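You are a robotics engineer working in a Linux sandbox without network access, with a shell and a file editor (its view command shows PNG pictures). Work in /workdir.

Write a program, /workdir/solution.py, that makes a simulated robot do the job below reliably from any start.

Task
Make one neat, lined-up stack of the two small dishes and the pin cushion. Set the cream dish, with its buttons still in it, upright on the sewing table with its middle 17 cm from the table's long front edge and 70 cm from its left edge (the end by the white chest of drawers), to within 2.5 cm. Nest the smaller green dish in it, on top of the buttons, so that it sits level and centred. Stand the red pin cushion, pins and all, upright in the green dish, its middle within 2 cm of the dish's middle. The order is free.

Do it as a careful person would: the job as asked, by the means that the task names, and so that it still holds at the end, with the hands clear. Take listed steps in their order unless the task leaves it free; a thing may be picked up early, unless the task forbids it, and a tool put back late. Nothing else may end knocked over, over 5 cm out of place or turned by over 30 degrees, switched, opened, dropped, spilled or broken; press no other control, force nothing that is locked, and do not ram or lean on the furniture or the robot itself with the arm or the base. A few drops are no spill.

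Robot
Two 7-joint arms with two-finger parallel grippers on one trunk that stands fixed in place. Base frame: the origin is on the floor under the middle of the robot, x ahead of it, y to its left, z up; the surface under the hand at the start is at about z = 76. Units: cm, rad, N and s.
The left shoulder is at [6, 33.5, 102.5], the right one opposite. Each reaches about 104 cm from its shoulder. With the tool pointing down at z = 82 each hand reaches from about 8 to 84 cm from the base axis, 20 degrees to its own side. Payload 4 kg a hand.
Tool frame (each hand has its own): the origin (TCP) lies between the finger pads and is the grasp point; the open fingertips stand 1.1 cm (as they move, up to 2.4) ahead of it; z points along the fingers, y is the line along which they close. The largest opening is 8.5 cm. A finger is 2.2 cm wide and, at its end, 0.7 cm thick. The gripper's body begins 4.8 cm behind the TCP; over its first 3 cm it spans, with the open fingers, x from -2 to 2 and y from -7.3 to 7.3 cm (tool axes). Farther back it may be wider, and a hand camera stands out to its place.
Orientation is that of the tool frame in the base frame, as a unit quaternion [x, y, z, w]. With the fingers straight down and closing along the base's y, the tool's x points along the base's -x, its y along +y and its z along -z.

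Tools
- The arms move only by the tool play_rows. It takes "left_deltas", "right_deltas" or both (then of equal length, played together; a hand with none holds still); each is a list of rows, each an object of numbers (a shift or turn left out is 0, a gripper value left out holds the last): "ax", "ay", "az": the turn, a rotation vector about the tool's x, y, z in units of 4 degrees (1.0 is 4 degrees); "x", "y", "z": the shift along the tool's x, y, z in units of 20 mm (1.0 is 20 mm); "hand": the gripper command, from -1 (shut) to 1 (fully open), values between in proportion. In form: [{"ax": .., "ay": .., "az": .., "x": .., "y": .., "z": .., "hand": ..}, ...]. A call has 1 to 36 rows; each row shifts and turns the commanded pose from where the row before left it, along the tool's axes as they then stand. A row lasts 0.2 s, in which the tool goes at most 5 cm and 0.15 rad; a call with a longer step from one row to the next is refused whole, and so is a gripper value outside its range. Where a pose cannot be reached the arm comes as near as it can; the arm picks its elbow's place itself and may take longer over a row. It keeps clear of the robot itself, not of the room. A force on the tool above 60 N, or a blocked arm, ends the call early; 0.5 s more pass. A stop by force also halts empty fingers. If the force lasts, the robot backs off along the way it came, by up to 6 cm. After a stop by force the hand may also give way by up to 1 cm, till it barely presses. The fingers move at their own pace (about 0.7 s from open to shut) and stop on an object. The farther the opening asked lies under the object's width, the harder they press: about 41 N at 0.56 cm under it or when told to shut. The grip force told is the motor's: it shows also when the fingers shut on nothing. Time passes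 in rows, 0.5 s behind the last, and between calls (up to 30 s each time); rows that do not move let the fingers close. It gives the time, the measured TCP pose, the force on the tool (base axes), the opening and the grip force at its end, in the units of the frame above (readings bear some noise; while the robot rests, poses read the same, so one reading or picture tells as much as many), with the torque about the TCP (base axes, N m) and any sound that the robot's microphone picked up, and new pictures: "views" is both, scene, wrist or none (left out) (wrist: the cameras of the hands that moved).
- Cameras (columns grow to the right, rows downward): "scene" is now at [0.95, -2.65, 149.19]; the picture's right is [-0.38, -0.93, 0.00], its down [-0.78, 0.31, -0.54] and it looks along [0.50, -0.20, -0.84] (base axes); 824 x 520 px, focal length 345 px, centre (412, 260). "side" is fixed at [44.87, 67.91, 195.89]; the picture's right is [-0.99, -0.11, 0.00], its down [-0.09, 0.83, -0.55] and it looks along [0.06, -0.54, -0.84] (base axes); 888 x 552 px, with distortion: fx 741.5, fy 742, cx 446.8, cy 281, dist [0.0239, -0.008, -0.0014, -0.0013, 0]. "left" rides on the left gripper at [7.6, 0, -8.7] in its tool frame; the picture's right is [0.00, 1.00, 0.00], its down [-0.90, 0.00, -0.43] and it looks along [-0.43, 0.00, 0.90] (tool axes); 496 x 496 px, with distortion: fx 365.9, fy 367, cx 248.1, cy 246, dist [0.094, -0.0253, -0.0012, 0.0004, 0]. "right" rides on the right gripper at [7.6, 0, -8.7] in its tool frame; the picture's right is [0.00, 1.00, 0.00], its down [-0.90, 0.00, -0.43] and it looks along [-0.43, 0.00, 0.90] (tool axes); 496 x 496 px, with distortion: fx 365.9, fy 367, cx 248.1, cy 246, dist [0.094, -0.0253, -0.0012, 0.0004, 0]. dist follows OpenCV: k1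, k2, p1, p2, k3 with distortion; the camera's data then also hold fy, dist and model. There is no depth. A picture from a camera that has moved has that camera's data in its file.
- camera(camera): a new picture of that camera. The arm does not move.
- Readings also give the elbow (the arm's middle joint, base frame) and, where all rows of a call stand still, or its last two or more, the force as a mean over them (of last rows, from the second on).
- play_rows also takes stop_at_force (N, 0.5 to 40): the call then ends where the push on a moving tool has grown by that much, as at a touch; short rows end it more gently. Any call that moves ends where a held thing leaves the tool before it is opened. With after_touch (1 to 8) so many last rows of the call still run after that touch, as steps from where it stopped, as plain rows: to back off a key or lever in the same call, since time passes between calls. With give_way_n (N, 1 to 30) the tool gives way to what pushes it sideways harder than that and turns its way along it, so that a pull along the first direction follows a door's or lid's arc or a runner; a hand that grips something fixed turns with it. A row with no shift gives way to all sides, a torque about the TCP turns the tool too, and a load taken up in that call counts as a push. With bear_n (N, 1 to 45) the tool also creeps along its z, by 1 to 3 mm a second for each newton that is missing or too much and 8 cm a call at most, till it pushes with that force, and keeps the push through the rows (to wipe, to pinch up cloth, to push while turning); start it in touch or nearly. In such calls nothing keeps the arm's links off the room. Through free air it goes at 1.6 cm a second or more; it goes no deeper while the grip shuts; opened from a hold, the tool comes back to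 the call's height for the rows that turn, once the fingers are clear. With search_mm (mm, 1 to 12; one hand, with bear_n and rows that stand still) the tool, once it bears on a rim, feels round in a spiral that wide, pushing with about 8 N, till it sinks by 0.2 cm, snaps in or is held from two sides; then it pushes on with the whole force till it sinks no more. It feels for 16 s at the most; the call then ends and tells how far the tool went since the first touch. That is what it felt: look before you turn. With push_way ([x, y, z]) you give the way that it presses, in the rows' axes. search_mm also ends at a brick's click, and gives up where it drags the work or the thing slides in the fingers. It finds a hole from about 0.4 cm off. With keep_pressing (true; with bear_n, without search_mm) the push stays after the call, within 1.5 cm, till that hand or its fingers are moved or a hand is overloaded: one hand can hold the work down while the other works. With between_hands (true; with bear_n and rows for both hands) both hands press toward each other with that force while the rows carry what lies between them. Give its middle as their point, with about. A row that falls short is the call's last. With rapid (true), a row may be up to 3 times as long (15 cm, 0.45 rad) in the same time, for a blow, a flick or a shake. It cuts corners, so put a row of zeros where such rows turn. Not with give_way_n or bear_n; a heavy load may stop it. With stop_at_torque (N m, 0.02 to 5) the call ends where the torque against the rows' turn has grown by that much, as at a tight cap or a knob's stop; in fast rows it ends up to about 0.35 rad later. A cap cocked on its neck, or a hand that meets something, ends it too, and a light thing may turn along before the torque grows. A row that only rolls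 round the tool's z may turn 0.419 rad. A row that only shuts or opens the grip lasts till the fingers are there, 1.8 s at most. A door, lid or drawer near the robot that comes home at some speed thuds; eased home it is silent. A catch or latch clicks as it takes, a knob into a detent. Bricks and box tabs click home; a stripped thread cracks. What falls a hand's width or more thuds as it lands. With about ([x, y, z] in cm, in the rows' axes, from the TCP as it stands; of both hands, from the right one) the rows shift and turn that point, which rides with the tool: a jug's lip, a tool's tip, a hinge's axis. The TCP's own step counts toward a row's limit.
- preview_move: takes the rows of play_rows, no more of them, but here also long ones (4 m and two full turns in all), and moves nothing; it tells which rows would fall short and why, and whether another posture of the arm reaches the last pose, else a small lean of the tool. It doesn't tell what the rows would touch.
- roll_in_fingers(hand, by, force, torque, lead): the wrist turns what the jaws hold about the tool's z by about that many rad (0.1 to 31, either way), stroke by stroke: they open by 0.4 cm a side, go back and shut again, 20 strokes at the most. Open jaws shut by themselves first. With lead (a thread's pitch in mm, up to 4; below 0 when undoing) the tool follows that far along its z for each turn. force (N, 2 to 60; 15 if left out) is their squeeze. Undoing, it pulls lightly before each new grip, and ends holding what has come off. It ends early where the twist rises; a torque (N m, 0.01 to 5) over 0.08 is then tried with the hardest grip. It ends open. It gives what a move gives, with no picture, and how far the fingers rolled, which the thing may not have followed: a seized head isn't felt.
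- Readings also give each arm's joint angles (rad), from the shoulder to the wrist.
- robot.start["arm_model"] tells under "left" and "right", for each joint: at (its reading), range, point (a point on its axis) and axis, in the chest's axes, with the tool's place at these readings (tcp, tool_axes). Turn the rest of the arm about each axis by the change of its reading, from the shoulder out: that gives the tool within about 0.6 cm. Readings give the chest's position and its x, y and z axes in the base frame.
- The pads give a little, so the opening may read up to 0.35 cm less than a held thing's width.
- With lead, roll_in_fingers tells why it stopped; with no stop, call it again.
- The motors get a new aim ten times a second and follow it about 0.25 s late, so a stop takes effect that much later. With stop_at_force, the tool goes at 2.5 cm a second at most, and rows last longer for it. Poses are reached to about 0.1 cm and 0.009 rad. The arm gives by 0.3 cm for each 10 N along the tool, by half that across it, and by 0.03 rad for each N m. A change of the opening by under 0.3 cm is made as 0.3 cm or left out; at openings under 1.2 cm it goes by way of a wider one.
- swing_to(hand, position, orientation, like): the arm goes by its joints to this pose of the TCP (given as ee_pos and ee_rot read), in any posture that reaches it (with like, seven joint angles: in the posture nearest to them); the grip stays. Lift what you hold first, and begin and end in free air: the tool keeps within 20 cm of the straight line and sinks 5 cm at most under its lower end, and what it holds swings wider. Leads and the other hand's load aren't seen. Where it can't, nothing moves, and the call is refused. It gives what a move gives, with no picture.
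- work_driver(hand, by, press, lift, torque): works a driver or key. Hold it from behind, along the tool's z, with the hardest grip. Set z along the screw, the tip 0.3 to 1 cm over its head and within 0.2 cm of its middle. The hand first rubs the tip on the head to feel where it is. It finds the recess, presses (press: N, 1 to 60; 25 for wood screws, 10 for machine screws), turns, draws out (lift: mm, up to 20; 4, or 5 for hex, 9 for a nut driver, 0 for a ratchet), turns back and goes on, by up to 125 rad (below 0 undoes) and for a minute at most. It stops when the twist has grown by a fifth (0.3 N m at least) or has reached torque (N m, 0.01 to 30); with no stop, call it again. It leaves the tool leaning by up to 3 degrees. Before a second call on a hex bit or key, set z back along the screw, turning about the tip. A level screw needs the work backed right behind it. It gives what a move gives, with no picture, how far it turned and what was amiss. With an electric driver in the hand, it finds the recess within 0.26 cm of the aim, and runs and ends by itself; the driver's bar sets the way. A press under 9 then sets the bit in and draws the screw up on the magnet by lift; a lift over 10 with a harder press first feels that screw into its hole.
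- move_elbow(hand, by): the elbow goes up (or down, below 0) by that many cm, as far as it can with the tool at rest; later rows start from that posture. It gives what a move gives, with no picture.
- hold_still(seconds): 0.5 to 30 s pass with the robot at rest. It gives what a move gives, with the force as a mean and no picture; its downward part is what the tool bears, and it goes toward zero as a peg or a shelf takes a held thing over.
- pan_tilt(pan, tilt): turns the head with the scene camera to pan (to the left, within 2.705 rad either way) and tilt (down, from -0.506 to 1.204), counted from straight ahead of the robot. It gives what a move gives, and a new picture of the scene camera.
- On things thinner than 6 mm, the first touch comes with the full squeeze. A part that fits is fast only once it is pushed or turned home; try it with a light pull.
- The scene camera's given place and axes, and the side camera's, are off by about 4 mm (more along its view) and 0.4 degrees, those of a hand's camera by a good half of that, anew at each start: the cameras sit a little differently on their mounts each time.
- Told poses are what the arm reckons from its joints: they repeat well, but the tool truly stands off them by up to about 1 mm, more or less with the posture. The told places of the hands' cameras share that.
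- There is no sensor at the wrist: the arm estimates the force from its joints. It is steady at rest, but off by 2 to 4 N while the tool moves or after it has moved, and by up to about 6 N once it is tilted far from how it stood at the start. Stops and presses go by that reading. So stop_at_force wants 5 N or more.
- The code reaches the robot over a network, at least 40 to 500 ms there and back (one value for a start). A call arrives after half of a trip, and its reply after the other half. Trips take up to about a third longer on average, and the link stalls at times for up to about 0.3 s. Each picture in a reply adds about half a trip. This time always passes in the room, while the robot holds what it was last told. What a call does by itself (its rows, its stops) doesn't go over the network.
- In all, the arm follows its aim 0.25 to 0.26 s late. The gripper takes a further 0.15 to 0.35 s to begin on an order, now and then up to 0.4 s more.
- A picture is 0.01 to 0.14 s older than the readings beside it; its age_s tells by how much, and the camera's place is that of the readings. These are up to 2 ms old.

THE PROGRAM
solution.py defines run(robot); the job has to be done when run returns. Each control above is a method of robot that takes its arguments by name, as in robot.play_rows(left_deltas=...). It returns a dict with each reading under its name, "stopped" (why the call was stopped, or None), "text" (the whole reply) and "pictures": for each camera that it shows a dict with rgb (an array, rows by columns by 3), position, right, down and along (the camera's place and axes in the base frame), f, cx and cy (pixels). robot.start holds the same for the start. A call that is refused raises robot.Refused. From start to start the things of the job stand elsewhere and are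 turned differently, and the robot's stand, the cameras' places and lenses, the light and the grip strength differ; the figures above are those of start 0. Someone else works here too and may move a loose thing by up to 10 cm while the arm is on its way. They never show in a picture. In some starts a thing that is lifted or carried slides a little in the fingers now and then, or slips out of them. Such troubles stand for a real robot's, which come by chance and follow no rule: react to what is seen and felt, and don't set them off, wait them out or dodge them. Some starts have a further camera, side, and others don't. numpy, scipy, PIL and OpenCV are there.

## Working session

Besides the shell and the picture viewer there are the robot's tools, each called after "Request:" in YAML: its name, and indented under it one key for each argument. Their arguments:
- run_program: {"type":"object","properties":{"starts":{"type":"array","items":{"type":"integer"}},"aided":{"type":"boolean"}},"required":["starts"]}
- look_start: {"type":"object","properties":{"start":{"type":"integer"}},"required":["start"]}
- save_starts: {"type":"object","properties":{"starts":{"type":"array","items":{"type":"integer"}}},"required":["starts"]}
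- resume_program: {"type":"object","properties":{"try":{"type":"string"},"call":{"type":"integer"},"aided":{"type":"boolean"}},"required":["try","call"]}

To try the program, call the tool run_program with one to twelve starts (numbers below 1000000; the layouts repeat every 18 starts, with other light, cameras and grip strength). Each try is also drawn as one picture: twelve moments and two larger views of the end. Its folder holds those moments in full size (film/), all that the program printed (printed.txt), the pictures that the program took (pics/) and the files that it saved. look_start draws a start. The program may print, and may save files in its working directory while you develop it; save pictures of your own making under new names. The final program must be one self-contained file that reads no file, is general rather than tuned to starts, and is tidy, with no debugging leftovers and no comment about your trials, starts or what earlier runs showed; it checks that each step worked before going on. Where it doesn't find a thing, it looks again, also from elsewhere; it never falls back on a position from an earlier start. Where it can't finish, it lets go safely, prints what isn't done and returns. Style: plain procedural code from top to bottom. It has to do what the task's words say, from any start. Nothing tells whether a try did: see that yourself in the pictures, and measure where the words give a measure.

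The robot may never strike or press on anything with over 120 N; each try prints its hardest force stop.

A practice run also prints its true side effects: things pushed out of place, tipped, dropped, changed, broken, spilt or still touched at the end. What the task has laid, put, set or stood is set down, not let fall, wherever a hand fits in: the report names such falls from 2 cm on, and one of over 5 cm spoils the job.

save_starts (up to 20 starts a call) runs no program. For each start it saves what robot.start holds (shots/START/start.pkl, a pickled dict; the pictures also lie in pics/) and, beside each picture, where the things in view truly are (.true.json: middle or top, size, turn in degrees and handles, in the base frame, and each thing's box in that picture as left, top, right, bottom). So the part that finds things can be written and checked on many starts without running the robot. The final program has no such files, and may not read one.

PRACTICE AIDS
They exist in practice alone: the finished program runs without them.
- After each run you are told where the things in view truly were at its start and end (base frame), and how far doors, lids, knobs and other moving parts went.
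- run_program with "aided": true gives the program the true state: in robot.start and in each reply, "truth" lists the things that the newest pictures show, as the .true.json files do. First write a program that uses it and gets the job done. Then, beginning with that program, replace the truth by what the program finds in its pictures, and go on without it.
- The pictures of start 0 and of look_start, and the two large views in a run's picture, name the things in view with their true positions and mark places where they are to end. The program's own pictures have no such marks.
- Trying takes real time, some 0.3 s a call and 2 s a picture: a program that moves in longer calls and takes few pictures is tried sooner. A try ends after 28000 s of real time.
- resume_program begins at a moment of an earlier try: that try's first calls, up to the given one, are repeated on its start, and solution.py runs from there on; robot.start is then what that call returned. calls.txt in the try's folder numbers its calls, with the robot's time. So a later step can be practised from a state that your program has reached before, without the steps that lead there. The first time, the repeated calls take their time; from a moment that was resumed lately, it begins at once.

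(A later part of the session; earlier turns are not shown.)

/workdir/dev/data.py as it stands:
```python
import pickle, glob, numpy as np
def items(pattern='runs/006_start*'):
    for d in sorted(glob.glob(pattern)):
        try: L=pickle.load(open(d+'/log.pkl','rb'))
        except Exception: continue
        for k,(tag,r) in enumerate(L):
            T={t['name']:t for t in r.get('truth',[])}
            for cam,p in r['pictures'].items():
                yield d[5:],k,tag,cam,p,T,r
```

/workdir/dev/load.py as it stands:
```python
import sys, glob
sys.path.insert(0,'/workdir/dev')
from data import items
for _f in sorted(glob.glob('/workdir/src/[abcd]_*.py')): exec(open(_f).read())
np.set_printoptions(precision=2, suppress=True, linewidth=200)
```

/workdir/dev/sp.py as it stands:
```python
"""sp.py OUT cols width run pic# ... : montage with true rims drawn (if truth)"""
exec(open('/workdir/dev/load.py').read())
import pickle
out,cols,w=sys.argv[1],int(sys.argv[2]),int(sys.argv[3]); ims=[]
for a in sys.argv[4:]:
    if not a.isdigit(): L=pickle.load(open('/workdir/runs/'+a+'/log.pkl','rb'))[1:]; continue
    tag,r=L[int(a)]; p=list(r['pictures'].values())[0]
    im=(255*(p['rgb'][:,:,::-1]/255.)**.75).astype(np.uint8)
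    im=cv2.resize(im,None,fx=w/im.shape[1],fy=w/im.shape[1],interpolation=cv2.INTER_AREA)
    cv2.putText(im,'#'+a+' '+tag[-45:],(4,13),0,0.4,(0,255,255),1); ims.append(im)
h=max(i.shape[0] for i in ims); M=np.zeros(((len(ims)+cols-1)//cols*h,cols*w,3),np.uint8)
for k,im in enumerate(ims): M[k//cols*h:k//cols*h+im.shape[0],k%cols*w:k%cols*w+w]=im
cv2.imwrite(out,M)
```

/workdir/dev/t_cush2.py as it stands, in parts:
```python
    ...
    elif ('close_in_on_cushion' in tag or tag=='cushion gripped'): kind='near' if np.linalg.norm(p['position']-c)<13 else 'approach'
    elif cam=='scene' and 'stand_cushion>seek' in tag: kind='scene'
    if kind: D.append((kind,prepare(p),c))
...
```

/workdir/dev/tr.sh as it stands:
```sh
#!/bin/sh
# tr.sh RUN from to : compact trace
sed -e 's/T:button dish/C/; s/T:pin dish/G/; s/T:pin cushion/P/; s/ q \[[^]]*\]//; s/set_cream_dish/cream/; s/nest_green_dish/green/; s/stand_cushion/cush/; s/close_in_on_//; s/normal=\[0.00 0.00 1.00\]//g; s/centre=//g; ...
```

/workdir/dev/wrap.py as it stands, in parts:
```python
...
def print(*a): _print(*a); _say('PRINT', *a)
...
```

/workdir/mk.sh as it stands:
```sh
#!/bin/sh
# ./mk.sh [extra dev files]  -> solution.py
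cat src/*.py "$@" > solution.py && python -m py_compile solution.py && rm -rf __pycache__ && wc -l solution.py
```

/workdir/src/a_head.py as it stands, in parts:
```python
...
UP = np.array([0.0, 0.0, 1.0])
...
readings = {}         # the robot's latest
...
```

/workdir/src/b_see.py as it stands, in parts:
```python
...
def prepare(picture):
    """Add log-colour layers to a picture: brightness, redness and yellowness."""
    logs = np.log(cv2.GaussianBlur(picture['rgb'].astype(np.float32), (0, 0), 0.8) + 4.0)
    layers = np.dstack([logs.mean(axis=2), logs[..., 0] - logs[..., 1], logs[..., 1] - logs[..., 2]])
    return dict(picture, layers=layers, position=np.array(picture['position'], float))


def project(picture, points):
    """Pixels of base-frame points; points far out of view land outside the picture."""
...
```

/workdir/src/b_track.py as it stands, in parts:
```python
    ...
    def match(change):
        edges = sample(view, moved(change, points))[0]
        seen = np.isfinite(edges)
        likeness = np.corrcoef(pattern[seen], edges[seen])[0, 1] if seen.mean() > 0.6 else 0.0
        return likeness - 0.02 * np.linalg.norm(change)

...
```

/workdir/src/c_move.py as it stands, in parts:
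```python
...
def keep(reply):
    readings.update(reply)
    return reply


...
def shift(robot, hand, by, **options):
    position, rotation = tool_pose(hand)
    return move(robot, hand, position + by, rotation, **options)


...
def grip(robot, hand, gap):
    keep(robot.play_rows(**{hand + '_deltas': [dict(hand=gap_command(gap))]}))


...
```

Request:
run_program:
  starts: [0,5,4,13]
  aided: true

```text
start 0: the program ran to its end; ended at 748 s after 405 calls; force stops 0; side effects: none; picture: runs/013_start0/film.png
truly, at the start (base frame, cm): button dish middle [76.0, 19.0, 77.8], turned -90.0 degrees; sewing table top [33.5, -40.0, 76.0], turned -90.0 degrees; pin dish middle [67.9, -17.4, 77.1], turned 172.0 degrees; pin cushion middle [81.4, -23.5, 78.3], turned -90.0 degrees; jersey swatch middle [54.0, 14.4, 76.0], its own corners [[47.5, 18.5, 76.0], [47.9, 10.0, 76.0], [60.4, 10.3, 76.0], [60.0, 18.8, 76.0]], 100% lying open; fabric offcut middle [54.5, 22.2, 76.1], its own corners [[49.7, 23.2, 76.1], [50.1, 20.8, 76.1], [59.3, 21.3, 76.1], [58.8, 23.8, 76.1]], 100% lying open; fabric offcut middle [54.4, 26.1, 76.1], its own corners [[50.0, 28.3, 76.1], [49.8, 25.8, 76.1], [58.8, 24.0, 76.1], [59.0, 26.5, 76.1]], 100% lying open; tailors chalk middle [65.3, 13.5, 76.3], turned -90.0 degrees; tailors chalk middle [65.3, 19.6, 76.3], turned -60.0 degrees; woven swatch middle [54.5, 3.4, 76.1], its own corners [[48.6, 8.3, 76.1], [47.9, -0.1, 76.1], [60.3, -1.5, 76.1], [61.0, 6.9, 76.1]], 100% lying open; tweezers middle [63.8, -2.0, 76.4], turned -90.0 degrees; needle air button middle [69.6, -34.0, 98.3], slid to -0.0 (shut 0.0, open 0.3); tweezer leg middle [63.2, -1.2, 76.4], turned to -0.0 degrees (shut 0.0, open 5.0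); lint brush middle [67.1, 1.8, 76.5], turned -85.0 degrees; button middle [73.8, 18.3, 76.9], turned 110.0 degrees; button middle [74.6, 20.9, 76.9], turned 60.0 degrees
truly, at the end (base frame, cm): button dish middle [38.0, 0.0, 77.8], turned 174.0 degrees; sewing table top [33.5, -40.0, 76.0], turned -90.0 degrees; pin dish middle [38.3, -0.1, 78.1], turned -103.0 degrees; pin cushion middle [37.1, 0.1, 80.0], turned 133.0 degrees; red tension dial middle [68.7, -47.9, 102.6], turned to -0.0 degrees (shut -60.0, open 60.0); green tension dial middle [68.8, -50.5, 102.6], turned to -0.0 degrees (shut -60.0, open 60.0); yellow tension dial middle [68.9, -53.1, 102.6], turned to -0.0 degrees (shut -60.0, open 60.0); blue tension dial middle [69.0, -55.8, 102.6], turned to -0.0 degrees (shut -60.0, open 60.0); pedal middle [54.2, -70.0, 79.7], turned to -0.0 degrees (shut 0.0, open 12.0); needle air button middle [68.8, -34.7, 98.3], slid to -0.0 (shut 0.0, open 0.3); front cover middle [61.6, -54.0, 78.6], turned to 90.0 degrees (shut 0.0, open 90.0)
truly, parts that move: needle air button slides from 0 (shut) to 3 (open) mm: -0 at the start, -0 to -0 on the way, -0 at the end; tweezer leg turns from 0 (shut) to 5 (open) degrees: -0 at the start, -0 to -0 on the way, -0 at the end; foot pressure dial turns from -60 (shut) to 60 (open) degrees: -0 at the start, -0 to -0 on the way, 0 at the end; red tension dial turns from -60 (shut) to 60 (open) degrees: -0 at the start, -0 to -0 on the way, -0 at the end; green tension dial turns from -60 (shut) to 60 (open) degrees: -0 at the start, -0 to -0 on the way, -0 at the end; feed dog slides from -3 (shut) to 3 (open) mm: 0 at the start, 0 to 0 on the way, 0 at the end; presser foot slides from -1 (shut) to 5 (open)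 mm: -0 at the start, -0.1 to -0 on the way, -0.1 at the end; yellow tension dial turns from -60 (shut) to 60 (open) degrees: -0 at the start, -0 to -0 on the way, -0 at the end
The pin cushion has slipped out of the fingers.
The pin cushion has slipped out of the fingers.
The pin cushion has slipped out of the fingers.
The pin cushion has slipped out of the fingers.
The pin cushion lay tipped; standing it up.
The pin cushion is not where it was, or the way to it is not free.
FAULT ('drop', 'cushion', 25) at 22.6
The pin cushion has slid in the fingers; putting it down to take it anew.
The pin cushion lay tipped; standing it up.
The pin cushion is not where it was, or the way to it is not free.
The stack has been moved; going to where it is now.
Done: the cream dish is 0.2 cm from its place, the green dish 0.3 cm and the cushion 0.8 cm off centre.

start 5: the program ran to its end; ended at 289 s after 167 calls; force stops 0; side effects: none; picture: runs/013_start5/film.png
truly, at the start (base frame, cm): button dish middle [86.0, 19.0, 77.8], turned -90.0 degrees; sewing table top [43.5, -40.0, 76.0], turned -90.0 degrees; pin dish middle [77.6, -17.0, 77.1], turned 57.0 degrees; pin cushion middle [91.4, -23.5, 78.3], turned -90.0 degrees; woven swatch middle [64.0, -8.1, 76.1], its own corners [[57.4, -4.1, 76.1], [58.0, -12.6, 76.1], [70.5, -12.0, 76.1], [69.9, -3.6, 76.1]], 100% lying open; woven swatch middle [64.5, 3.4, 76.1], its own corners [[58.6, 8.3, 76.1], [57.9, -0.1, 76.1], [70.3, -1.5, 76.1], [71.0, 6.9, 76.1]], 100% lying open
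truly, at the end (base frame, cm): button dish middle [48.8, 0.5, 77.8], turned -169.0 degrees; sewing table top [43.5, -40.0, 76.0], turned -90.0 degrees; pin dish middle [48.7, 0.5, 78.2], turned 162.0 degrees; pin cushion middle [48.4, 0.2, 80.0], turned 47.0 degrees
truly, parts that move: tweezer leg turns from 0 (shut) to 5 (open) degrees: -0 at the start, -0 to -0 on the way, -0 at the end; needle air button slides from 0 (shut) to 3 (open) mm: -0 at the start, -0 to -0 on the way, -0 at the end; foot pressure dial turns from -60 (shut) to 60 (open) degrees: -0 at the start, -0 to -0 on the way, -0 at the end
FAULT ('drop', 'cushion', 3) at 0.9
The pin cushion has slipped out of the fingers.
The pin cushion lay tipped; standing it up.
Done: the cream dish is 1.0 cm from its place, the green dish 0.1 cm and the cushion 0.4 cm off centre.

start 4: the program ran to its end; ended at 364 s after 229 calls; force stops 0; side effects: none; picture: runs/013_start4/film.png
truly, at the start (base frame, cm): button dish middle [76.0, 19.0, 77.8], turned -90.0 degrees; sewing table top [33.5, -40.0, 76.0], turned -90.0 degrees; pin dish middle [67.5, -21.2, 77.1], turned -166.0 degrees; pin cushion middle [81.4, -23.5, 78.3], turned -90.0 degrees; needle air button middle [69.6, -34.0, 98.3], slid to -0.0 (shut 0.0, open 0.3); red tension dial middle [69.0, -47.2, 102.6], turned to -0.0 degrees (shut -60.0, open 60.0); needle bar middle [72.1, -38.8, 92.7], slid to 0.0 (shut 0.0, open 2.5); foot pressure dial middle [75.8, -29.3, 101.8], turned to -0.0 degrees (shut -60.0, open 60.0); green tension dial middle [69.0, -49.9, 102.6], turned to -0.0 degrees (shut -60.0, open 60.0); feed dog middle [72.0, -38.5, 86.9], slid to 0.0 (shut -0.3, open 0.3); presser foot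 middle [73.8, -38.6, 88.7], slid to -0.0 (shut -0.1, open 0.5); yellow tension dial middle [69.0, -52.5, 102.6], turned to -0.0 degrees (shut -60.0, open 60.0); pink thread middle [76.7, -39.5, 107.5]; woven swatch middle [54.0, -8.1, 76.1], its own corners [[47.4, -4.1, 76.1], [48.0, -12.6, 76.1], [60.5, -12.0, 76.1], [59.9, -3.6, 76.1]], 100% lying open; blue tension dial middle [69.0, -55.1, 102.6], turned to -0.0 degrees (shut -60.0, open 60.0); jersey swatch middle [54.0, 14.4, 76.0], its own corners [[47.5, 18.5, 76.0], [47.9, 10.0, 76.0], [60.4, 10.3, 76.0], [60.0, 18.8, 76.0]], 100% lying open
truly, at the end (base frame, cm): button dish middle [37.8, -0.1, 77.8], turned -167.0 degrees; sewing table top [33.5, -40.0, 76.0], turned -90.0 degrees; pin dish middle [37.6, 0.0, 78.2], turned -71.0 degrees; pin cushion middle [37.3, -0.2, 80.0], turned 40.0 degrees; green tension dial middle [69.0, -49.9, 102.6], turned to -0.0 degrees (shut -60.0, open 60.0); yellow tension dial middle [69.0, -52.5, 102.6], turned to -0.0 degrees (shut -60.0, open 60.0); red tension dial middle [69.0, -47.2, 102.6], turned to -0.0 degrees (shut -60.0, open 60.0); blue tension dial middle [69.0, -55.1, 102.6], turned to -0.0 degrees (shut -60.0, open 60.0); pedal middle [54.2, -70.0, 79.7], turned to -0.0 degrees (shut 0.0, open 12.0); front cover middle [61.7, -53.0, 78.6], turned to 90.0 degrees (shut 0.0, open 90.0)
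truly, parts that move: needle air button slides from 0 (shut) to 3 (open) mm: -0 at the start, -0 to -0 on the way, -0 at the end; red tension dial turns from -60 (shut) to 60 (open) degrees: -0 at the start, -0 to -0 on the way, -0 at the end; needle bar slides from 0 (shut) to 25 (open) mm: 0 at the start, 0 to 0 on the way, 0 at the end; foot pressure dial turns from -60 (shut) to 60 (open) degrees: -0 at the start, -0 to -0 on the way, -0 at the end; green tension dial turns from -60 (shut) to 60 (open) degrees: -0 at the start, -0 to -0 on the way, -0 at the end; feed dog slides from -3 (shut) to 3 (open) mm: 0 at the start, 0 to 0 on the way, 0 at the end; presser foot slides from -1 (shut) to 5 (open) mm: -0 at the start, -0 to -0 on the way, -0 at the end; yellow tension dial turns from -60 (shut) to 60 (open) degrees: -0 at the start, -0 to -0 on the way, -0 at the end
The cream dish has slid in the fingers; putting it down to take it anew.
FAULT ('drop', 'cushion', 38) at 37.6
The pin cushion has slid in the fingers; putting it down to take it anew.
The pin cushion lay tipped; standing it up.
Done: the cream dish is 0.7 cm from its place, the green dish 0.3 cm and the cushion 0.2 cm off centre.

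start 13: the program ran to its end; ended at 501 s after 255 calls; force stops 3, the hardest at 70 N; side effects: pressure dial was changed; picture: runs/013_start13/film.png
truly, at the start (base frame, cm): button dish middle [81.0, 24.0, 77.8], turned -90.0 degrees; sewing table top [38.5, -35.0, 76.0], turned -90.0 degrees; pin dish middle [72.6, -11.3, 77.1], turned 1.0 degrees; pin cushion middle [86.4, -18.5, 78.3], turned -90.0 degrees; needle air button middle [74.6, -29.0, 98.3], slid to -0.0 (shut 0.0, open 0.3); jersey swatch middle [59.0, 19.4, 76.0], its own corners [[52.5, 23.5, 76.0], [52.9, 15.0, 76.0], [65.4, 15.3, 76.0], [65.0, 23.8, 76.0]], 100% lying open; fabric offcut middle [59.5, 27.2, 76.1], its own corners [[54.7, 28.2, 76.1], [55.1, 25.8, 76.1], [64.3, 26.3, 76.1], [63.8, 28.8, 76.1]], 100% lying open; fabric offcut middle [59.4, 31.1, 76.1], its own corners [[55.0, 33.3, 76.1], [54.8, 30.8, 76.1], [63.8, 29.0, 76.1], [64.0, 31.5, 76.1]], 100% lying open; red tension dial middle [74.0, -42.2, 102.6], turned to -0.0 degrees (shut -60.0, open 60.0); woven swatch middle [59.5, 8.4, 76.1], its own corners [[53.6, 13.3, 76.1], [52.9, 4.9, 76.1], [65.3, 3.5, 76.1], [66.0, 11.9, 76.1]], 100% lying open; foot pressure dial middle [80.8, -24.3, 101.8], turned to -0.0 degrees (shut -60.0, open 60.0); green tension dial middle [74.0, -44.9, 102.6], turned to -0.0 degrees (shut -60.0, open 60.0); tailors chalk middle [70.3, 24.6, 76.3], turned -60.0 degrees; tailors chalk middle [70.3, 18.5, 76.3], turned -90.0 degrees; feed dog middle [77.0, -33.5, 86.9], slid to 0.0 (shut -0.3, open 0.3); presser foot middle [78.8, -33.6, 88.7], slid to -0.0 (shut -0.1, open 0.5)
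truly, at the end (base frame, cm): button dish middle [43.5, 4.9, 77.8], turned -168.0 degrees; sewing table top [38.5, -35.0, 76.0], turned -90.0 degrees; pin dish middle [43.4, 4.8, 78.2], turned 100.0 degrees; pin cushion middle [43.2, 4.6, 80.0], turned 50.0 degrees; pedal middle [59.2, -65.0, 79.7], turned to -0.0 degrees (shut 0.0, open 12.0)
truly, parts that move: needle air button slides from 0 (shut) to 3 (open) mm: -0 at the start, -0 to -0 on the way, -0 at the end; red tension dial turns from -60 (shut) to 60 (open) degrees: -0 at the start, -0 to -0 on the way, -0 at the end; foot pressure dial turns from -60 (shut) to 60 (open) degrees: -0 at the start, -0 to 40.5 on the way, 40.5 at the end; green tension dial turns from -60 (shut) to 60 (open) degrees: -0 at the start, -0 to -0 on the way, -0 at the end; feed dog slides from -3 (shut) to 3 (open) mm: 0 at the start, 0 to 0 on the way, 0 at the end; presser foot slides from -1 (shut) to 5 (open) mm: -0 at the start, -0.2 to -0 on the way, -0.2 at the end; yellow tension dial turns from -60 (shut) to 60 (open) degrees: -0 at the start, -0 to -0 on the way, -0 at the end; blue tension dial turns from -60 (shut) to 60 (open) degrees: -0 at the start, -0 to -0 on the way, -0 at the end
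FAULT ('drop', 'cushion', 60) at 49.5
The pin cushion has slipped out of the fingers.
The pin cushion is not where it was, or the way to it is not free.
The pin cushion is not where it was, or the way to it is not free.
The pin cushion is not where it was, or the way to it is not free.
The pin cushion is not where it was, or the way to it is not free.
The pin cushion is not where it was, or the way to it is not free.
Done: the cream dish is 0.0 cm from its place, the green dish 0.1 cm and the cushion 0.3 cm off centre.
```

```bash
cd /workdir; python dev/dig.py '013_*' | cut -c1-1100; dev/tr.sh 013_start0 106 118 170 ; grep -E "^[0-9]+ [0-9.]+ stand_cushion" runs/013_start0/trace.txt | grep -A1 "close_fingers>grip" | grep -v "^--" | sed -e 's/stand_cushion>//; s/ q \[[^]]*\]//' | cut -c1-150
```

```text
013_start0 e0.91 e0.99 goal [37.93 0.02] 19>set the c 54>nest the  93>stand the 108"pin cushion has slipped out of the finge" 117>stand the 132 STOP(P>take slip) 134 STOP(P>carry slip) 134"pin cushion has slipped out of the finge" 143>stand the 162 STOP(P>take slip) 162"pin cushion has slipped out of the finge" 171>stand the 191 STOP(P>take slip) 191"pin cushion has slipped out of the finge" 199>stand the 220"pin cushion lay tipped; standing it up." 231>stand the 238 NA(P>take>cushion) 240 NA(P>take>cushion) 242 NA(P>take>cushion) 242"pin cushion is not where it was, or the " 243 NA(P>take>back_off) 245 NA(P>park) 249>stand the 276"T ('drop', 'cushion', 25) at 22.6" 280"pin cushion has slid in the fingers; put" 281 STOP(P>put_down) 290>stand the 310"pin cushion lay tipped; standing it up." 322>stand the 333 STOP(P>take>cushion) 333"pin cushion is not where it was, or the " 334 NA(P>take>back_off) 341>line up t 352>stand the 367 NA(P>take) 379"stack has been moved; going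 to where it " 393>line up t 405>)
013_start13 e0.99 e1.00 goal [43.19 4.92] 18>set the c 51>nest the  90>stand the 105"T ('drop', 'cushion', 60) at 49.5" 108"pin cushion has slipped out of the finge" 117>stand the 128 NA(P>take>cushion) 128"pin cushion is not where it was, or the " 132 STOP(P>park>swing) 133 NA(survey>look_down_at) 135 NA(survey>park) 136>stand the 147 STOP(P>take>cushion) 147"pin cushion is not where it was, or the " 155>stand the 166 STOP(P>take>cushion) 166"pin cushion is not where it was, or the " 173>stand the 179 NA(P>take>cushion) 181 STOP(P>take>cushion) 183 NA(P>take>cushion) 183"pin cushion is not where it was, or the " 184 NA(P>take>back_off) 186 NA(P>park) 191>stand the 197 NA(P>take>cushion) 199 STOP(P>take>cushion) 201 STOP(P>take>cushion) 201"pin cushion is not where it was, or the " 202 NA(P>take>back_off) 208>stand the 255>)
013_start4 e0.94 e1.00 goal [38.17 -0.22] 19>set the c 31"cream dish has slid in the fingers; putt" 32 STOP(C>take>put_down) 42>set the c 69 STOP(C>put_down) 77>nest the  116>stand the 135"T ('drop', 'cushion', 38) at 37.6" 139"pin cushion has slid in the fingers; put" 140 STOP(P>put_down) 149>stand the 169"pin cushion lay tipped; standing it up." 180>stand the 229>)
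013_start5 e0.98 e1.00 goal [48.45 -0.05] 18>set the c 52>nest the  92>stand the 129"T ('drop', 'cushion', 3) at 0.9" 132"pin cushion has slipped out of the finge" 141>stand the 156"pin cushion lay tipped; standing it up." 159 STOP(P>put_down) 167>)
106 156.0 cush>take>close_fingers>grip r [81.02, -22.85, 78.86] F [-1.9, 4.5, 1.3] gap 6.01 29.3 
107 pic#44 right C [37.8, -0.2, 77.8] t0 G [37.8, 0.1, 78.2] t0 P [81.7, -23.4, 78.3] t0
 close_fingers -> {[-0.30 0.13 0.74] n[0.88 0.00 -0.47]}
108 158.7 cush>take r [81.07, -22.88, 81.37] F [0.3, 2.5, -3.1] gap 6.63 0.1 
PRINT The pin cushion has slipped out of the fingers.
109 159.7 cush>take>put_down>let_go>grip r [81.06, -22.92, 81.37] F [0.5, 3.6, -1.1] gap 7.59 0.2 
110 162.2 cush>take>put_down>let_go>back_off r [77.02, -19.55, 84.2] F [1.9, 1.6, -3.1] gap 7.59 0.1 
111 163.7 cush>take>put_down>let_go>back_off r [74.97, -17.82, 85.62] F [1.1, 2.0, -1.7] gap 8.51 0.0 
112 165.1 cush>park r [74.9, -17.94, 99.97] F [0.9, 2.6, -1.9] gap 8.51 0.1 
113 172.9 cush>park>swing r [28.02, -49.97, 108.0] F [0.7, 0.3, 0.0] gap 8.51 0.1 
114 177.3 survey>look_down_at r [32.57, 0.34, 97.98] F [-0.2, -0.4, -0.9] gap 8.51 0.0 
115 pic#45 right C [37.8, -0.2, 77.8] t0 G [37.8, 0.1, 78.2] t0 P [81.1, -21.8, 78.3] t0
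 locate_dish -> {[37.57 -0.17 79.72] n[-0.01 -0.01 1.00] share=1.00}
 locate_cushion -> None
 see_stack -> ({[37.57 -0.17 79.60] share=1.00}, {[37.54 0.10 79.32] n[-0.01 -0.01 1.00] share=0.97}, None)
116 179.1 survey>park r [32.61, 0.47, 99.91] F [0.1, 0.2, -1.0] gap 8.51 0.0 
117 182.3 survey>park>swing r [28.0, -50.0, 108.02] F [0.5, 1.6, 0.3] gap 8.51 0.0 
 steps_left -> (stand the pin cushion)
118 pic#46 scene C [37.8, -0.2, 77.8] t0 G [37.8, 0.1, 78.2] t0 P [81.1, -21.8, 78.3] t0
106 156.0 take>close_fingers>grip r [81.02, -22.85, 78.86] F [-1.9, 4.5, 1.3] gap 6.01 29.3 
108 158.7 take r [81.07, -22.88, 81.37] F [0.3, 2.5, -3.1] gap 6.63 0.1 
130 203.8 take>close_fingers>grip r [80.6, -21.42, 78.88] F [-1.3, 3.9, -0.1] gap 5.97 28.9 
132 204.6 take r [80.64, -21.51, 79.11] F [2.4, 2.8, -3.8] gap 6.44 18.9 stopped in row 1 (right hand): the held thing left the tool; the commanded po
160 256.5 take>close_fingers>grip r [82.33, -22.29, 79.66] F [-0.8, 0.4, 2.2] gap 5.91 26.7 
162 258.9 take r [82.32, -22.31, 82.06] F [0.6, 0.1, -2.6] gap 6.27 0.3 stopped in row 6 (right hand): the held thing left the tool; the commanded pos
189 313.1 take>close_fingers>grip r [83.48, -22.45, 79.23] F [1.4, 0.7, -0.3] gap 6.47 5.3 
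191 314.7 take r [83.51, -22.46, 81.61] F [1.1, 1.4, -2.0] gap 6.17 0.1 stopped in row 6 (right hand): the held thing left the tool; the commanded pos
217 369.3 take>close_fingers>grip r [84.13, -22.64, 79.46] F [0.1, 0.7, -1.1] gap 6.44 18.0 
219 371.2 take r [84.12, -22.61, 82.16] F [0.7, 0.5, -2.8] gap 6.37 8.7 
262 459.9 take>close_fingers>grip r [83.64, -22.23, 78.75] F [1.0, 2.8, -1.0] gap 6.34 11.8 
264 461.8 take r [83.67, -22.21, 81.36] F [1.9, 3.5, -3.5] gap 6.37 8.7 
307 537.1 take>close_fingers>grip r [59.94, -7.36, 79.56] F [-0.8, 1.9, 2.0] gap 6.37 7.3 
309 539.0 take r [59.92, -7.32, 82.1] F [0.7, 1.7, -2.1] gap 6.37 7.2 
365 661.3 take>close_fingers>grip r [59.66, -7.11, 79.03] F [-2.0, 6.2, 6.1] gap 6.34 6.8 
367 663.2 take r [59.74, -7.38, 81.13] F [3.5, 3.4, -4.9] gap 6.34 6.2 
```

```bash
cd /workdir; dev/tr.sh 013_start13 106 150 190 | sed 's/ C \[[^P]*P/ P/'
```

```text
106 178.7 cush>take>still_held>grip r [86.49, -18.17, 81.34] F [-0.5, -0.5, -1.2] gap 7.68 0.1 
107 179.9 cush>take>still_held r [86.48, -18.18, 81.32] F [-0.6, -0.5, -1.2] gap 7.68 0.5 
108 181.4 cush>take>still_held>grip r [86.48, -18.15, 81.34] F [-0.6, 0.0, -0.9] gap 5.79 0.5 
PRINT The pin cushion has slipped out of the fingers.
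109 182.9 cush>take>put_down>let_go>grip r [86.47, -18.19, 81.32] F [-0.5, -0.6, -1.2] gap 7.6 0.1 
110 185.8 cush>take>put_down>let_go>back_off r [82.43, -14.73, 84.17] F [-1.2, -0.5, -0.6] gap 7.6 0.1 
111 187.4 cush>take>put_down>let_go>back_off r [80.44, -13.1, 85.59] F [-1.0, 0.2, -0.2] gap 8.47 0.0 
112 188.9 cush>park r [80.36, -13.11, 99.9] F [-2.0, -0.1, 0.2] gap 8.47 0.0 
113 200.3 cush>park>swing r [27.99, -50.01, 108.0] F [0.8, -0.6, -1.0] gap 8.47 0.1 
114 204.3 survey>look_down_at r [38.04, 5.39, 97.82] F [0.9, 0.1, -0.8] gap 8.47 0.1 
115 pic#44 right P [90.5, -19.9, 78.4] t5
 locate_dish -> {[43.24 4.91 80.08] n[-0.01 -0.01 1.00] share=1.00}
 locate_cushion -> None
 see_stack -> ({[43.24 4.91 79.60] share=1.00}, {[43.39 4.87 79.68] n[-0.01 -0.01 1.00] share=1.00}, None)
116 205.6 survey>park r [38.07, 5.37, 100.12] F [0.9, -1.0, 0.6] gap 8.47 0.0 
117 209.1 survey>park>swing r [27.97, -50.0, 108.05] F [1.0, -2.6, -1.2] gap 8.47 0.0 
 steps_left -> (stand the pin cushion)
118 pic#45 scene P [90.5, -19.9, 78.4] t5
119 pic#46 scene P [90.5, -19.9, 78.4] t5
 locate_cushion -> {[89.19 -19.40 78.70] n[0.59 0.00 0.81] score=0.47}
 seek -> {[89.19 -19.40 78.25] }
 choose_heading -> -40.00
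120 219.3 cush>take>cushion>ready_for_cushion>swing r [52.01, -5.97, 103.03] F [-0.4, -0.7, -0.4] gap 8.47 0.1 
121 221.4 cush>take>cushion r [76.71, -8.92, 92.82] F [-2.3, -0.5, 0.0] gap 8.47 0.0 
122 pic#47 right P [90.5, -19.9, 78.4] t5
 locate_cushion -> {[90.94 -19.75 78.25] score=0.54}
 choose_heading -> -35.00
123 223.3 cush>take>cushion r [79.79, -12.05, 85.66] F [-2.6, 0.4, 1.0] gap 8.47 0.0 
124 pic#48 right P [90.5, -19.9, 78.4] t5
 locate_cushion -> {[90.79 -19.85 78.25] score=0.55}
 choose_heading -> -35.00
125 224.9 cush>take>cushion r [84.01, -15.09, 79.88] F [-1.1, 0.2, -0.1] gap 8.47 0.1 
126 pic#49 right P [90.5, -19.9, 78.4] t5
 locate_cushion -> {[90.79 -19.85 78.25] score=0.54}
 choose_heading -> -35.00
127 226.5 cush>take>cushion r [85.54, -16.15, 78.91] F [-1.7, -0.2, 0.5] gap 8.47 0.1 
128 229.8 cush>take>cushion r [90.24, -19.06, 78.75] F [-3.2, 3.7, 0.6] gap 8.57 0.8 
 NOT ARRIVED, wanted [90.46 -19.62 78.81]
PRINT The pin cushion is not where it was, or the way to it is not free.
129 232.7 cush>take>back_off r [86.07, -16.44, 81.63] F [-0.5, 1.2, 0.3] gap 8.47 0.1 
130 233.8 cush>take>back_off r [83.84, -14.95, 83.01] F [-1.2, 0.3, 0.0] gap 8.47 0.0 
131 235.5 cush>park r [83.89, -15.02, 99.98] F [-1.1, 0.9, -0.7] gap 8.47 0.1 
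132 240.2 cush>park>swing r [83.87, -17.1, 104.82] F [-3.4, 2.8, -0.7] gap 8.47 0.5 stopped (right hand): the arm was blocked; the commanded pose is now the measured one
133 247.4 survey>look_down_at r [38.85, 4.23, 97.99] F [-0.8, -1.1, 0.0] gap 8.47 0.1 
 NOT ARRIVED, wanted [37.91 5.38 97.99]
134 pic#50 right P [90.5, -20.1, 78.3] t0
 locate_dish -> {[43.20 4.89 80.08] n[-0.00 -0.01 1.00] share=1.00}
 locate_cushion -> None
 see_stack -> ({[43.20 4.89 79.60] share=1.00}, {[43.35 4.85 79.68] n[-0.00 -0.01 1.00] share=1.00}, None)
135 248.8 survey>park r [38.85, 4.14, 98.92] F [-0.1, -1.0, -0.3] gap 8.47 0.1 
 NOT ARRIVED, wanted [38.85 4.23 100.00]
136 264.9 survey>park>swing r [28.05, -49.93, 108.02] F [0.1, 0.9, 0.3] gap 8.47 0.0 
 steps_left -> (stand the pin cushion)
137 pic#51 scene P [90.5, -20.1, 78.3] t0
138 pic#52 scene P [90.5, -20.1, 78.3] t0
 locate_cushion -> {[89.29 -19.55 78.70] n[0.55 -0.20 0.81] score=0.41}
 seek -> {[89.29 -19.55 78.25] }
 choose_heading -> -20.00
139 274.4 cush>take>cushion>ready_for_cushion>swing r [52.04, -6.03, 102.97] F [-3.4, 1.0, -0.3] gap 8.47 0.0 
140 276.5 cush>take>cushion r [73.84, -13.91, 92.74] F [-2.0, -0.3, 1.1] gap 8.47 0.0 
141 pic#53 right P [90.5, -20.1, 78.3] t0
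 locate_cushion -> {[90.69 -19.90 78.25] score=0.54}
 choose_heading -> -20.00
142 278.3 cush>take>cushion r [78.06, -15.3, 85.81] F [-1.2, 1.5, 0.3] gap 8.47 0.1 
143 pic#54 right P [90.5, -20.1, 78.3] t0
 locate_cushion -> {[90.79 -20.00 78.25] score=0.54}
 choose_heading -> -20.00
144 280.0 cush>take>cushion r [82.87, -17.14, 79.89] F [-1.8, 0.8, -0.2] gap 8.47 0.1 
145 pic#55 right P [90.5, -20.1, 78.3] t0
 locate_cushion -> {[90.79 -19.90 78.25] score=0.54}
 choose_heading -> -20.00
146 281.4 cush>take>cushion r [84.83, -17.69, 78.75] F [-2.0, 1.0, -1.2] gap 8.47 0.1 
147 284.4 cush>take>cushion r [88.99, -19.0, 78.65] F [-1.0, 2.8, -1.2] gap 8.44 0.0 stopped in row 11 (right hand): the force on the tool changed by as much as was asked; the
 NOT ARRIVED, wanted [90.41 -19.76 78.81]
PRINT The pin cushion is not where it was, or the way to it is not free.
148 287.3 cush>take>back_off r [83.93, -17.35, 81.63] F [-2.2, 1.4, 0.7] gap 8.47 0.1 
149 288.4 cush>take>back_off r [81.44, -16.48, 83.05] F [-1.4, 1.1, -1.0] gap 8.47 0.0 
150 290.3 cush>park r [81.52, -16.54, 99.99] F [-2.5, 0.8, -0.8] gap 8.47 0.1 
```

```bash
cd /workdir; cat > dev/grips.py <<'E'
import glob,re,sys,numpy as np
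for d in sorted(glob.glob('runs/'+sys.argv[1])):
    try: L=open(d+'/trace.txt').read().split('\n')
    except Exception: continue
    P=None;h=-40
    for i,l in enumerate(L):
        m=re.search(r'T:pin cushion (\[[^]]*\]) t(\d+)',l)
        if m: P=np.array(eval(m[1])); t=int(m[2])
        if 'choose_heading' in l: h=float(l.split('->')[1])
        if 'stand_cushion' in l and 'close_fingers>grip' in l and 'close_fingers>grip' not in L[i-1]:
            j=i-1
            while not re.match(r'\d+ [\d.]+ stand',L[j]): j-=1
            tcp=np.array(eval(re.search(r' r (\[[^]]*\])',L[j])[1])); w=np.array([np.cos(np.radians(h)),np.sin(np.radians(h)),0]); e=tcp-P
            G=[]
            for x in L[i:i+12]:
                m=re.search(r'gap (\S+) (\S+)',x)
                if m and len(G)<4: G.append(m[1]+'/'+m[2]+('!' if 'left the' in x else '')+('g' if '>grip' in x else ''))
            print(d[5:],l.split()[0],'t%d h%d'%(t,h),'along %.2f side %.2f z %.2f'%(e@w,e@[-w[1],w[0],0],e[2]),*G)
E
python dev/grips.py '0*'; python dev/sp.py v/a.png 4 400 013_start0 43 44 012_start0 44 45 012_start4 44 45 013_start4 52 53
```

```text
008_start7 107 t0 h-40 along -0.69 side 0.29 z 0.72 6.39/9.0g 6.39/8.3 6.39/9.1 6.39/9.0
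009_start10 154 t0 h-40 along -0.19 side -0.05 z 0.57 6.4/8.5g 6.4/7.8 6.36/8.4 6.4/7.7
009_start11 114 t0 h-40 along -0.73 side -0.19 z 0.60 6.48/8.6g 6.45/7.5 6.45/7.4 6.45/7.1
009_start13 151 t0 h-40 along -0.18 side 0.23 z 0.56 6.48/7.0g 6.44/7.1 6.44/6.9 6.44/6.9
010_start12 112 t0 h-40 along -0.39 side -0.14 z 0.54 6.36/8.9g 6.36/8.4 6.36/8.3 6.36/7.8
010_start14 104 t0 h-40 along -0.60 side -0.25 z 0.62 6.45/9.3g 6.45/9.9 6.45/9.7 6.45/9.1
010_start15 107 t0 h-35 along -0.22 side -0.33 z 0.63 6.43/10.0g 6.39/10.1 6.39/10.1 6.39/9.5
010_start16 118 t0 h-40 along -0.50 side 0.11 z 0.40 6.48/8.0g 6.43/7.8 6.43/7.5 6.43/7.9
010_start17 109 t0 h-40 along -0.14 side 0.39 z 0.58 6.4/7.5g 6.4/7.2 6.4/7.2 6.37/6.4
010_start3 104 t0 h-40 along -0.88 side 0.25 z 0.62 6.4/10.3g 6.4/9.4 6.4/9.4 6.4/9.6
010_start8 130 t0 h-40 along -0.72 side 0.24 z 0.67 6.36/8.2g 6.4/9.5 6.4/9.2 6.4/9.8
010_start9 106 t0 h-40 along -0.34 side 0.12 z 0.54 6.36/10.1g 6.32/9.1 6.32/9.3 6.32/9.8
011_start0 157 t0 h-40 along -0.50 side 0.18 z 0.66 5.97/27.7g 6.37/16.1 6.34/8.4 6.34/8.0
011_start4 118 t0 h-40 along -0.18 side -0.02 z 0.60 6.45/8.0g 6.45/7.5 6.45/7.2 6.45/7.0
012_start0 110 t0 h-40 along -0.38 side -0.01 z 0.65 6.01/28.9g 6.44/10.0! 6.37/8.3 6.37/8.2
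012_start0 155 t36 h40 along 0.14 side 0.08 z 0.82 5.97/30.6g 6.34/8.8! 6.34/8.9 6.34/9.3
012_start2 108 t0 h-40 along -0.26 side 0.16 z 0.61 6.47/6.9g 6.47/6.2 6.44/6.3 6.44/6.8
012_start2 227 t1 h85 along -0.39 side -0.46 z 0.51 6.47/5.4g 6.36/4.5 6.36/5.3 6.36/4.6
012_start4 109 t0 h-40 along -0.20 side 0.08 z 0.60 6.45/7.7g 6.45/6.9 6.45/7.1 6.45/7.2
012_start5 104 t0 h-40 along -0.27 side -0.00 z 0.57 6.4/7.5g 6.4/7.6 6.4/6.9 6.4/7.5
012_start5 153 t37 h80 along 0.27 side -0.32 z 0.90 6.27/5.0g 6.01/10.1g 6.01/9.5 6.01/10.3
012_start6 110 t0 h-40 along -0.50 side 0.07 z 0.57 6.4/7.1g 6.4/7.2 6.4/7.7 6.4/7.3
013_start0 106 t0 h-40 along -0.66 side 0.22 z 0.42 6.01/29.3g 6.63/0.1 7.59/0.2g 7.59/0.1
013_start0 130 t0 h-40 along -0.56 side -0.04 z 0.48 5.97/28.9g 6.44/18.9! 7.13/0.4! 7.59/0.1g
013_start0 160 t37 h-40 along 0.13 side 0.15 z 0.62 5.91/26.7g 6.27/0.3! 7.69/0.0g 7.69/0.0
013_start0 189 t37 h-40 along 0.15 side 0.06 z 0.58 6.47/5.3g 6.17/0.1! 7.69/0.1g 7.69/0.0
013_start0 217 t37 h-40 along 0.17 side -0.09 z 0.77 6.44/18.0g 6.37/8.7 6.37/8.4 6.34/10.2
013_start0 262 t0 h-40 along -0.48 side -0.04 z 0.47 6.34/11.8g 6.37/8.7 6.37/8.7 6.37/9.2
013_start0 307 t37 h80 along 0.35 side -0.29 z 0.71 6.37/7.3g 6.37/7.2 6.37/7.6 6.37/7.8
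013_start0 365 t0 h-20 along -0.48 side 0.18 z 0.63 6.34/6.8g 6.34/6.2 6.34/6.6 6.34/5.7
013_start13 103 t0 h-40 along -0.09 side 0.33 z 0.46 6.48/7.7g 6.44/7.3 7.68/0.1g 7.68/0.5
013_start13 221 t0 h-35 along -0.20 side 0.34 z 0.57 6.33/5.1g 6.33/5.1 6.33/4.5 6.33/4.3
013_start4 129 t0 h-40 along -0.19 side 0.12 z 0.54 6.4/8.0g 6.4/7.5 6.4/7.0 6.4/7.1
013_start4 166 t37 h-40 along 0.37 side -0.10 z 0.63 6.28/5.6g 6.32/5.6 6.28/3.9 6.32/4.9
013_start4 194 t0 h-20 along -0.23 side -0.03 z 0.53 6.4/8.4g 6.4/7.8 6.4/8.3 6.4/7.4
013_start5 105 t0 h-40 along -0.26 side 0.00 z 0.44 6.4/7.1g 6.4/6.7 6.4/7.2 6.4/6.8
013_start5 153 t37 h100 along 0.56 side -0.30 z 0.65 6.4/7.8g 6.4/6.7 6.4/6.8 6.4/7.1
```

View /workdir/v/a.png

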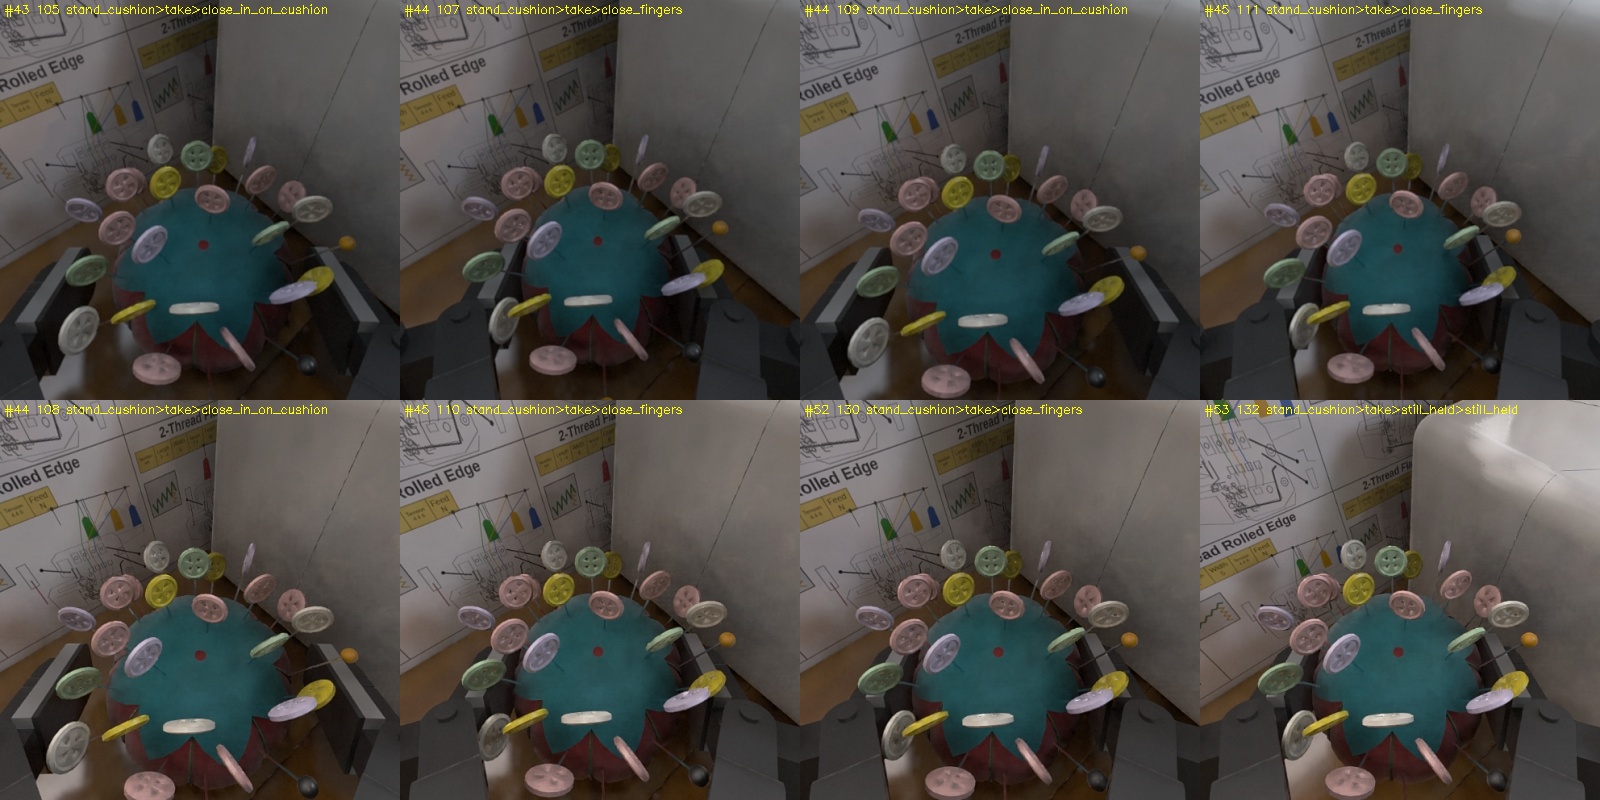

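```bash
cd /workdir; cat > dev/e5.py <<'E'


def run(robot):
    keep(robot.start)
    def show(tag):
        print('%s t%.1f %.2f/%.1f%s' % (tag, readings['clock'], readings['right_finger_gap'], readings['right_gripper_force'], '!' if readings['stopped'] else ''), end='; ')
    def rows(rs):
        keep(robot.play_rows(right_deltas=rs))
    for seq in ([6.1], [7.3, 6.1], [6.4], [5.6], [6.1]):
        for g in seq:
            grip(robot, 'right', g); show('g%.1f' % g)
        for i in range(2):
            keep(robot.hold_still(seconds=0.5)); show('h')
        rows([dict(x=0.0)] * 2); show('z')
        shift(robot, 'right', 0.4 * UP, step=0.2); show('up')
        keep(robot.hold_still(seconds=0.5)); show('h')
        shift(robot, 'right', -0.4 * UP, step=0.2); show('dn')
        grip(robot, 'right', 8.5)
        print()
E
./mk.sh dev/e5.py; sed -n 100,108p runs/013_start0/calls.txt
```

```text
1050 solution.py
100 148.8 s camera
101 149.9 s play_rows
102 150.0 s camera
103 151.1 s play_rows
104 154.3 s play_rows
105 154.4 s camera
106 156.0 s play_rows
107 156.1 s camera
108 158.7 s play_rows
```

Request:
resume_program:
  try: "013_start0"
  call: 104

```text
start 0: the program ran to its end; ended at 207 s after 41 calls; force stops 0; side effects: none; picture: runs/014_start0/film.png
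truly, at the start (base frame, cm): button dish middle [76.0, 19.0, 77.8], turned -90.0 degrees; sewing table top [33.5, -40.0, 76.0], turned -90.0 degrees; pin dish middle [67.9, -17.4, 77.1], turned 172.0 degrees; pin cushion middle [81.4, -23.5, 78.3], turned -90.0 degrees; jersey swatch middle [54.0, 14.4, 76.0], its own corners [[47.5, 18.5, 76.0], [47.9, 10.0, 76.0], [60.4, 10.3, 76.0], [60.0, 18.8, 76.0]], 100% lying open; fabric offcut middle [54.5, 22.2, 76.1], its own corners [[49.7, 23.2, 76.1], [50.1, 20.8, 76.1], [59.3, 21.3, 76.1], [58.8, 23.8, 76.1]], 100% lying open; fabric offcut middle [54.4, 26.1, 76.1], its own corners [[50.0, 28.3, 76.1], [49.8, 25.8, 76.1], [58.8, 24.0, 76.1], [59.0, 26.5, 76.1]], 100% lying open; tailors chalk middle [65.3, 13.5, 76.3], turned -90.0 degrees; tailors chalk middle [65.3, 19.6, 76.3], turned -60.0 degrees; woven swatch middle [54.5, 3.4, 76.1], its own corners [[48.6, 8.3, 76.1], [47.9, -0.1, 76.1], [60.3, -1.5, 76.1], [61.0, 6.9, 76.1]], 100% lying open; tweezers middle [63.8, -2.0, 76.4], turned -90.0 degrees; needle air button middle [69.6, -34.0, 98.3], slid to -0.0 (shut 0.0, open 0.3); tweezer leg middle [63.2, -1.2, 76.4], turned to -0.0 degrees (shut 0.0, open 5.0); lint brush middle [67.1, 1.8, 76.5], turned -85.0 degrees; button middle [73.8, 18.3, 76.9], turned 110.0 degrees; button middle [74.6, 20.9, 76.9], turned 60.0 degrees
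truly, at the end (base frame, cm): button dish middle [37.8, -0.2, 77.8], turned -165.0 degrees; sewing table top [33.5, -40.0, 76.0], turned -90.0 degrees; pin dish middle [37.8, 0.1, 78.2], turned -88.0 degrees; pin cushion middle [82.2, -24.0, 78.3], turned -84.0 degrees; button pin middle [80.0, -23.2, 79.6], turned -169.0 degrees; button pin middle [81.6, -21.9, 79.7], turned -105.0 degrees; button pin middle [80.5, -21.8, 79.5], turned -136.0 degrees; button pin middle [82.0, -21.1, 79.0], turned -41.0 degrees; glass-head pin middle [79.3, -22.1, 79.6], turned -97.0 degrees; button pin middle [80.8, -22.7, 80.5], turned -122.0 degrees; button pin middle [82.3, -22.7, 80.5], turned -74.0 degrees; glass-head pin middle [79.0, -24.0, 79.8], turned -83.0 degrees; button pin middle [82.7, -24.5, 79.9], turned -143.0 degrees; button pin middle [81.2, -25.0, 80.2], turned -95.0 degrees; button pin middle [83.3, -22.3, 79.8], turned -76.0 degrees; button pin middle [82.9, -21.4, 79.7], turned -88.0 degrees
truly, parts that move: needle air button slides from 0 (shut) to 3 (open) mm: -0 at the start, -0 to -0 on the way, -0 at the end; tweezer leg turns from 0 (shut) to 5 (open) degrees: -0 at the start, -0 to -0 on the way, -0 at the end; foot pressure dial turns from -60 (shut) to 60 (open) degrees: -0 at the start, -0 to -0 on the way, -0 at the end; red tension dial turns from -60 (shut) to 60 (open) degrees: -0 at the start, -0 to -0 on the way, -0 at the end; green tension dial turns from -60 (shut) to 60 (open) degrees: -0 at the start, -0 to -0 on the way, -0 at the end; feed dog slides from -3 (shut) to 3 (open) mm: 0 at the start, 0 to 0 on the way, 0 at the end; presser foot slides from -1 (shut) to 5 (open) mm: -0 at the start, -0 to -0 on the way, -0 at the end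; yellow tension dial turns from -60 (shut) to 60 (open) degrees: -0 at the start, -0 to -0 on the way, -0 at the end
g6.1 t157.1 6.20/24.6; h t158.2 6.40/8.7; h t159.2 6.34/8.5; z t160.2 6.34/8.7; up t161.4 6.34/8.4; h t162.5 6.34/8.2; dn t163.7 6.34/8.6; 
g7.3 t166.8 7.33/0.1; g6.1 t170.2 6.37/11.7; h t171.2 6.34/10.2; h t172.3 6.34/9.9; z t173.3 6.34/9.5; up t175.2 6.34/9.6; h t176.3 6.34/10.3; dn t177.5 6.34/9.4; 
g6.4 t179.9 6.40/6.1; h t181.0 6.44/7.1; h t182.1 6.44/6.1; z t183.0 6.44/6.1; up t184.2 6.40/6.4; h t185.3 6.44/6.1; dn t186.5 6.44/6.3; 
g5.6 t190.1 6.01/19.8; h t191.2 6.01/20.4; h t192.3 6.01/20.1; z t193.2 6.01/19.7; up t194.4 6.01/20.1; h t195.5 6.01/19.7; dn t196.8 6.01/20.1; 
g6.1 t199.4 5.91/29.3; h t200.5 6.27/13.6; h t201.6 5.91/3.3; z t202.1 6.53/17.6!; up t203.5 6.44/3.7!; h t204.6 6.27/7.2; dn t205.5 6.73/1.7!;
```

```bash
cd /workdir; python - <<'E'
exec(open('/workdir/dev/load.py').read())
import pickle
s=pickle.load(open('shots/0/start.pkl','rb'))
ims=[]
for cam in('scene','side'):
    p=s['pictures'][cam]; P=prepare(p); k=3 if cam=='scene' else 2
    im=cv2.resize((255*(p['rgb'][:,:,::-1]/255.)**.75).astype(np.uint8),None,fx=k,fy=k,interpolation=cv2.INTER_CUBIC)
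    def line(a,b,c): cv2.line(im,*[tuple(((project(P,np.array(q,float))+.5)*k).astype(int)) for q in(a,b)],c,1,cv2.LINE_AA)
    for y,c in((-28.8,(0,255,255)),):
        for z in(76,86.8,104,112): line((61.5,y,z),(87,y,z),c)
        for x in(61.5,70,87): line((x,y,76),(x,y,112),c)
    u,v=(project(P,np.array([76,-32,95.]))*k).astype(int); u=min(max(u,380),im.shape[1]-380); v=min(max(v,330),im.shape[0]-330)
    ims.append(im[v-330:v+330,u-380:u+380])
cv2.imwrite('v/a.png',np.hstack(ims))
E
```

```text
(no output)
```

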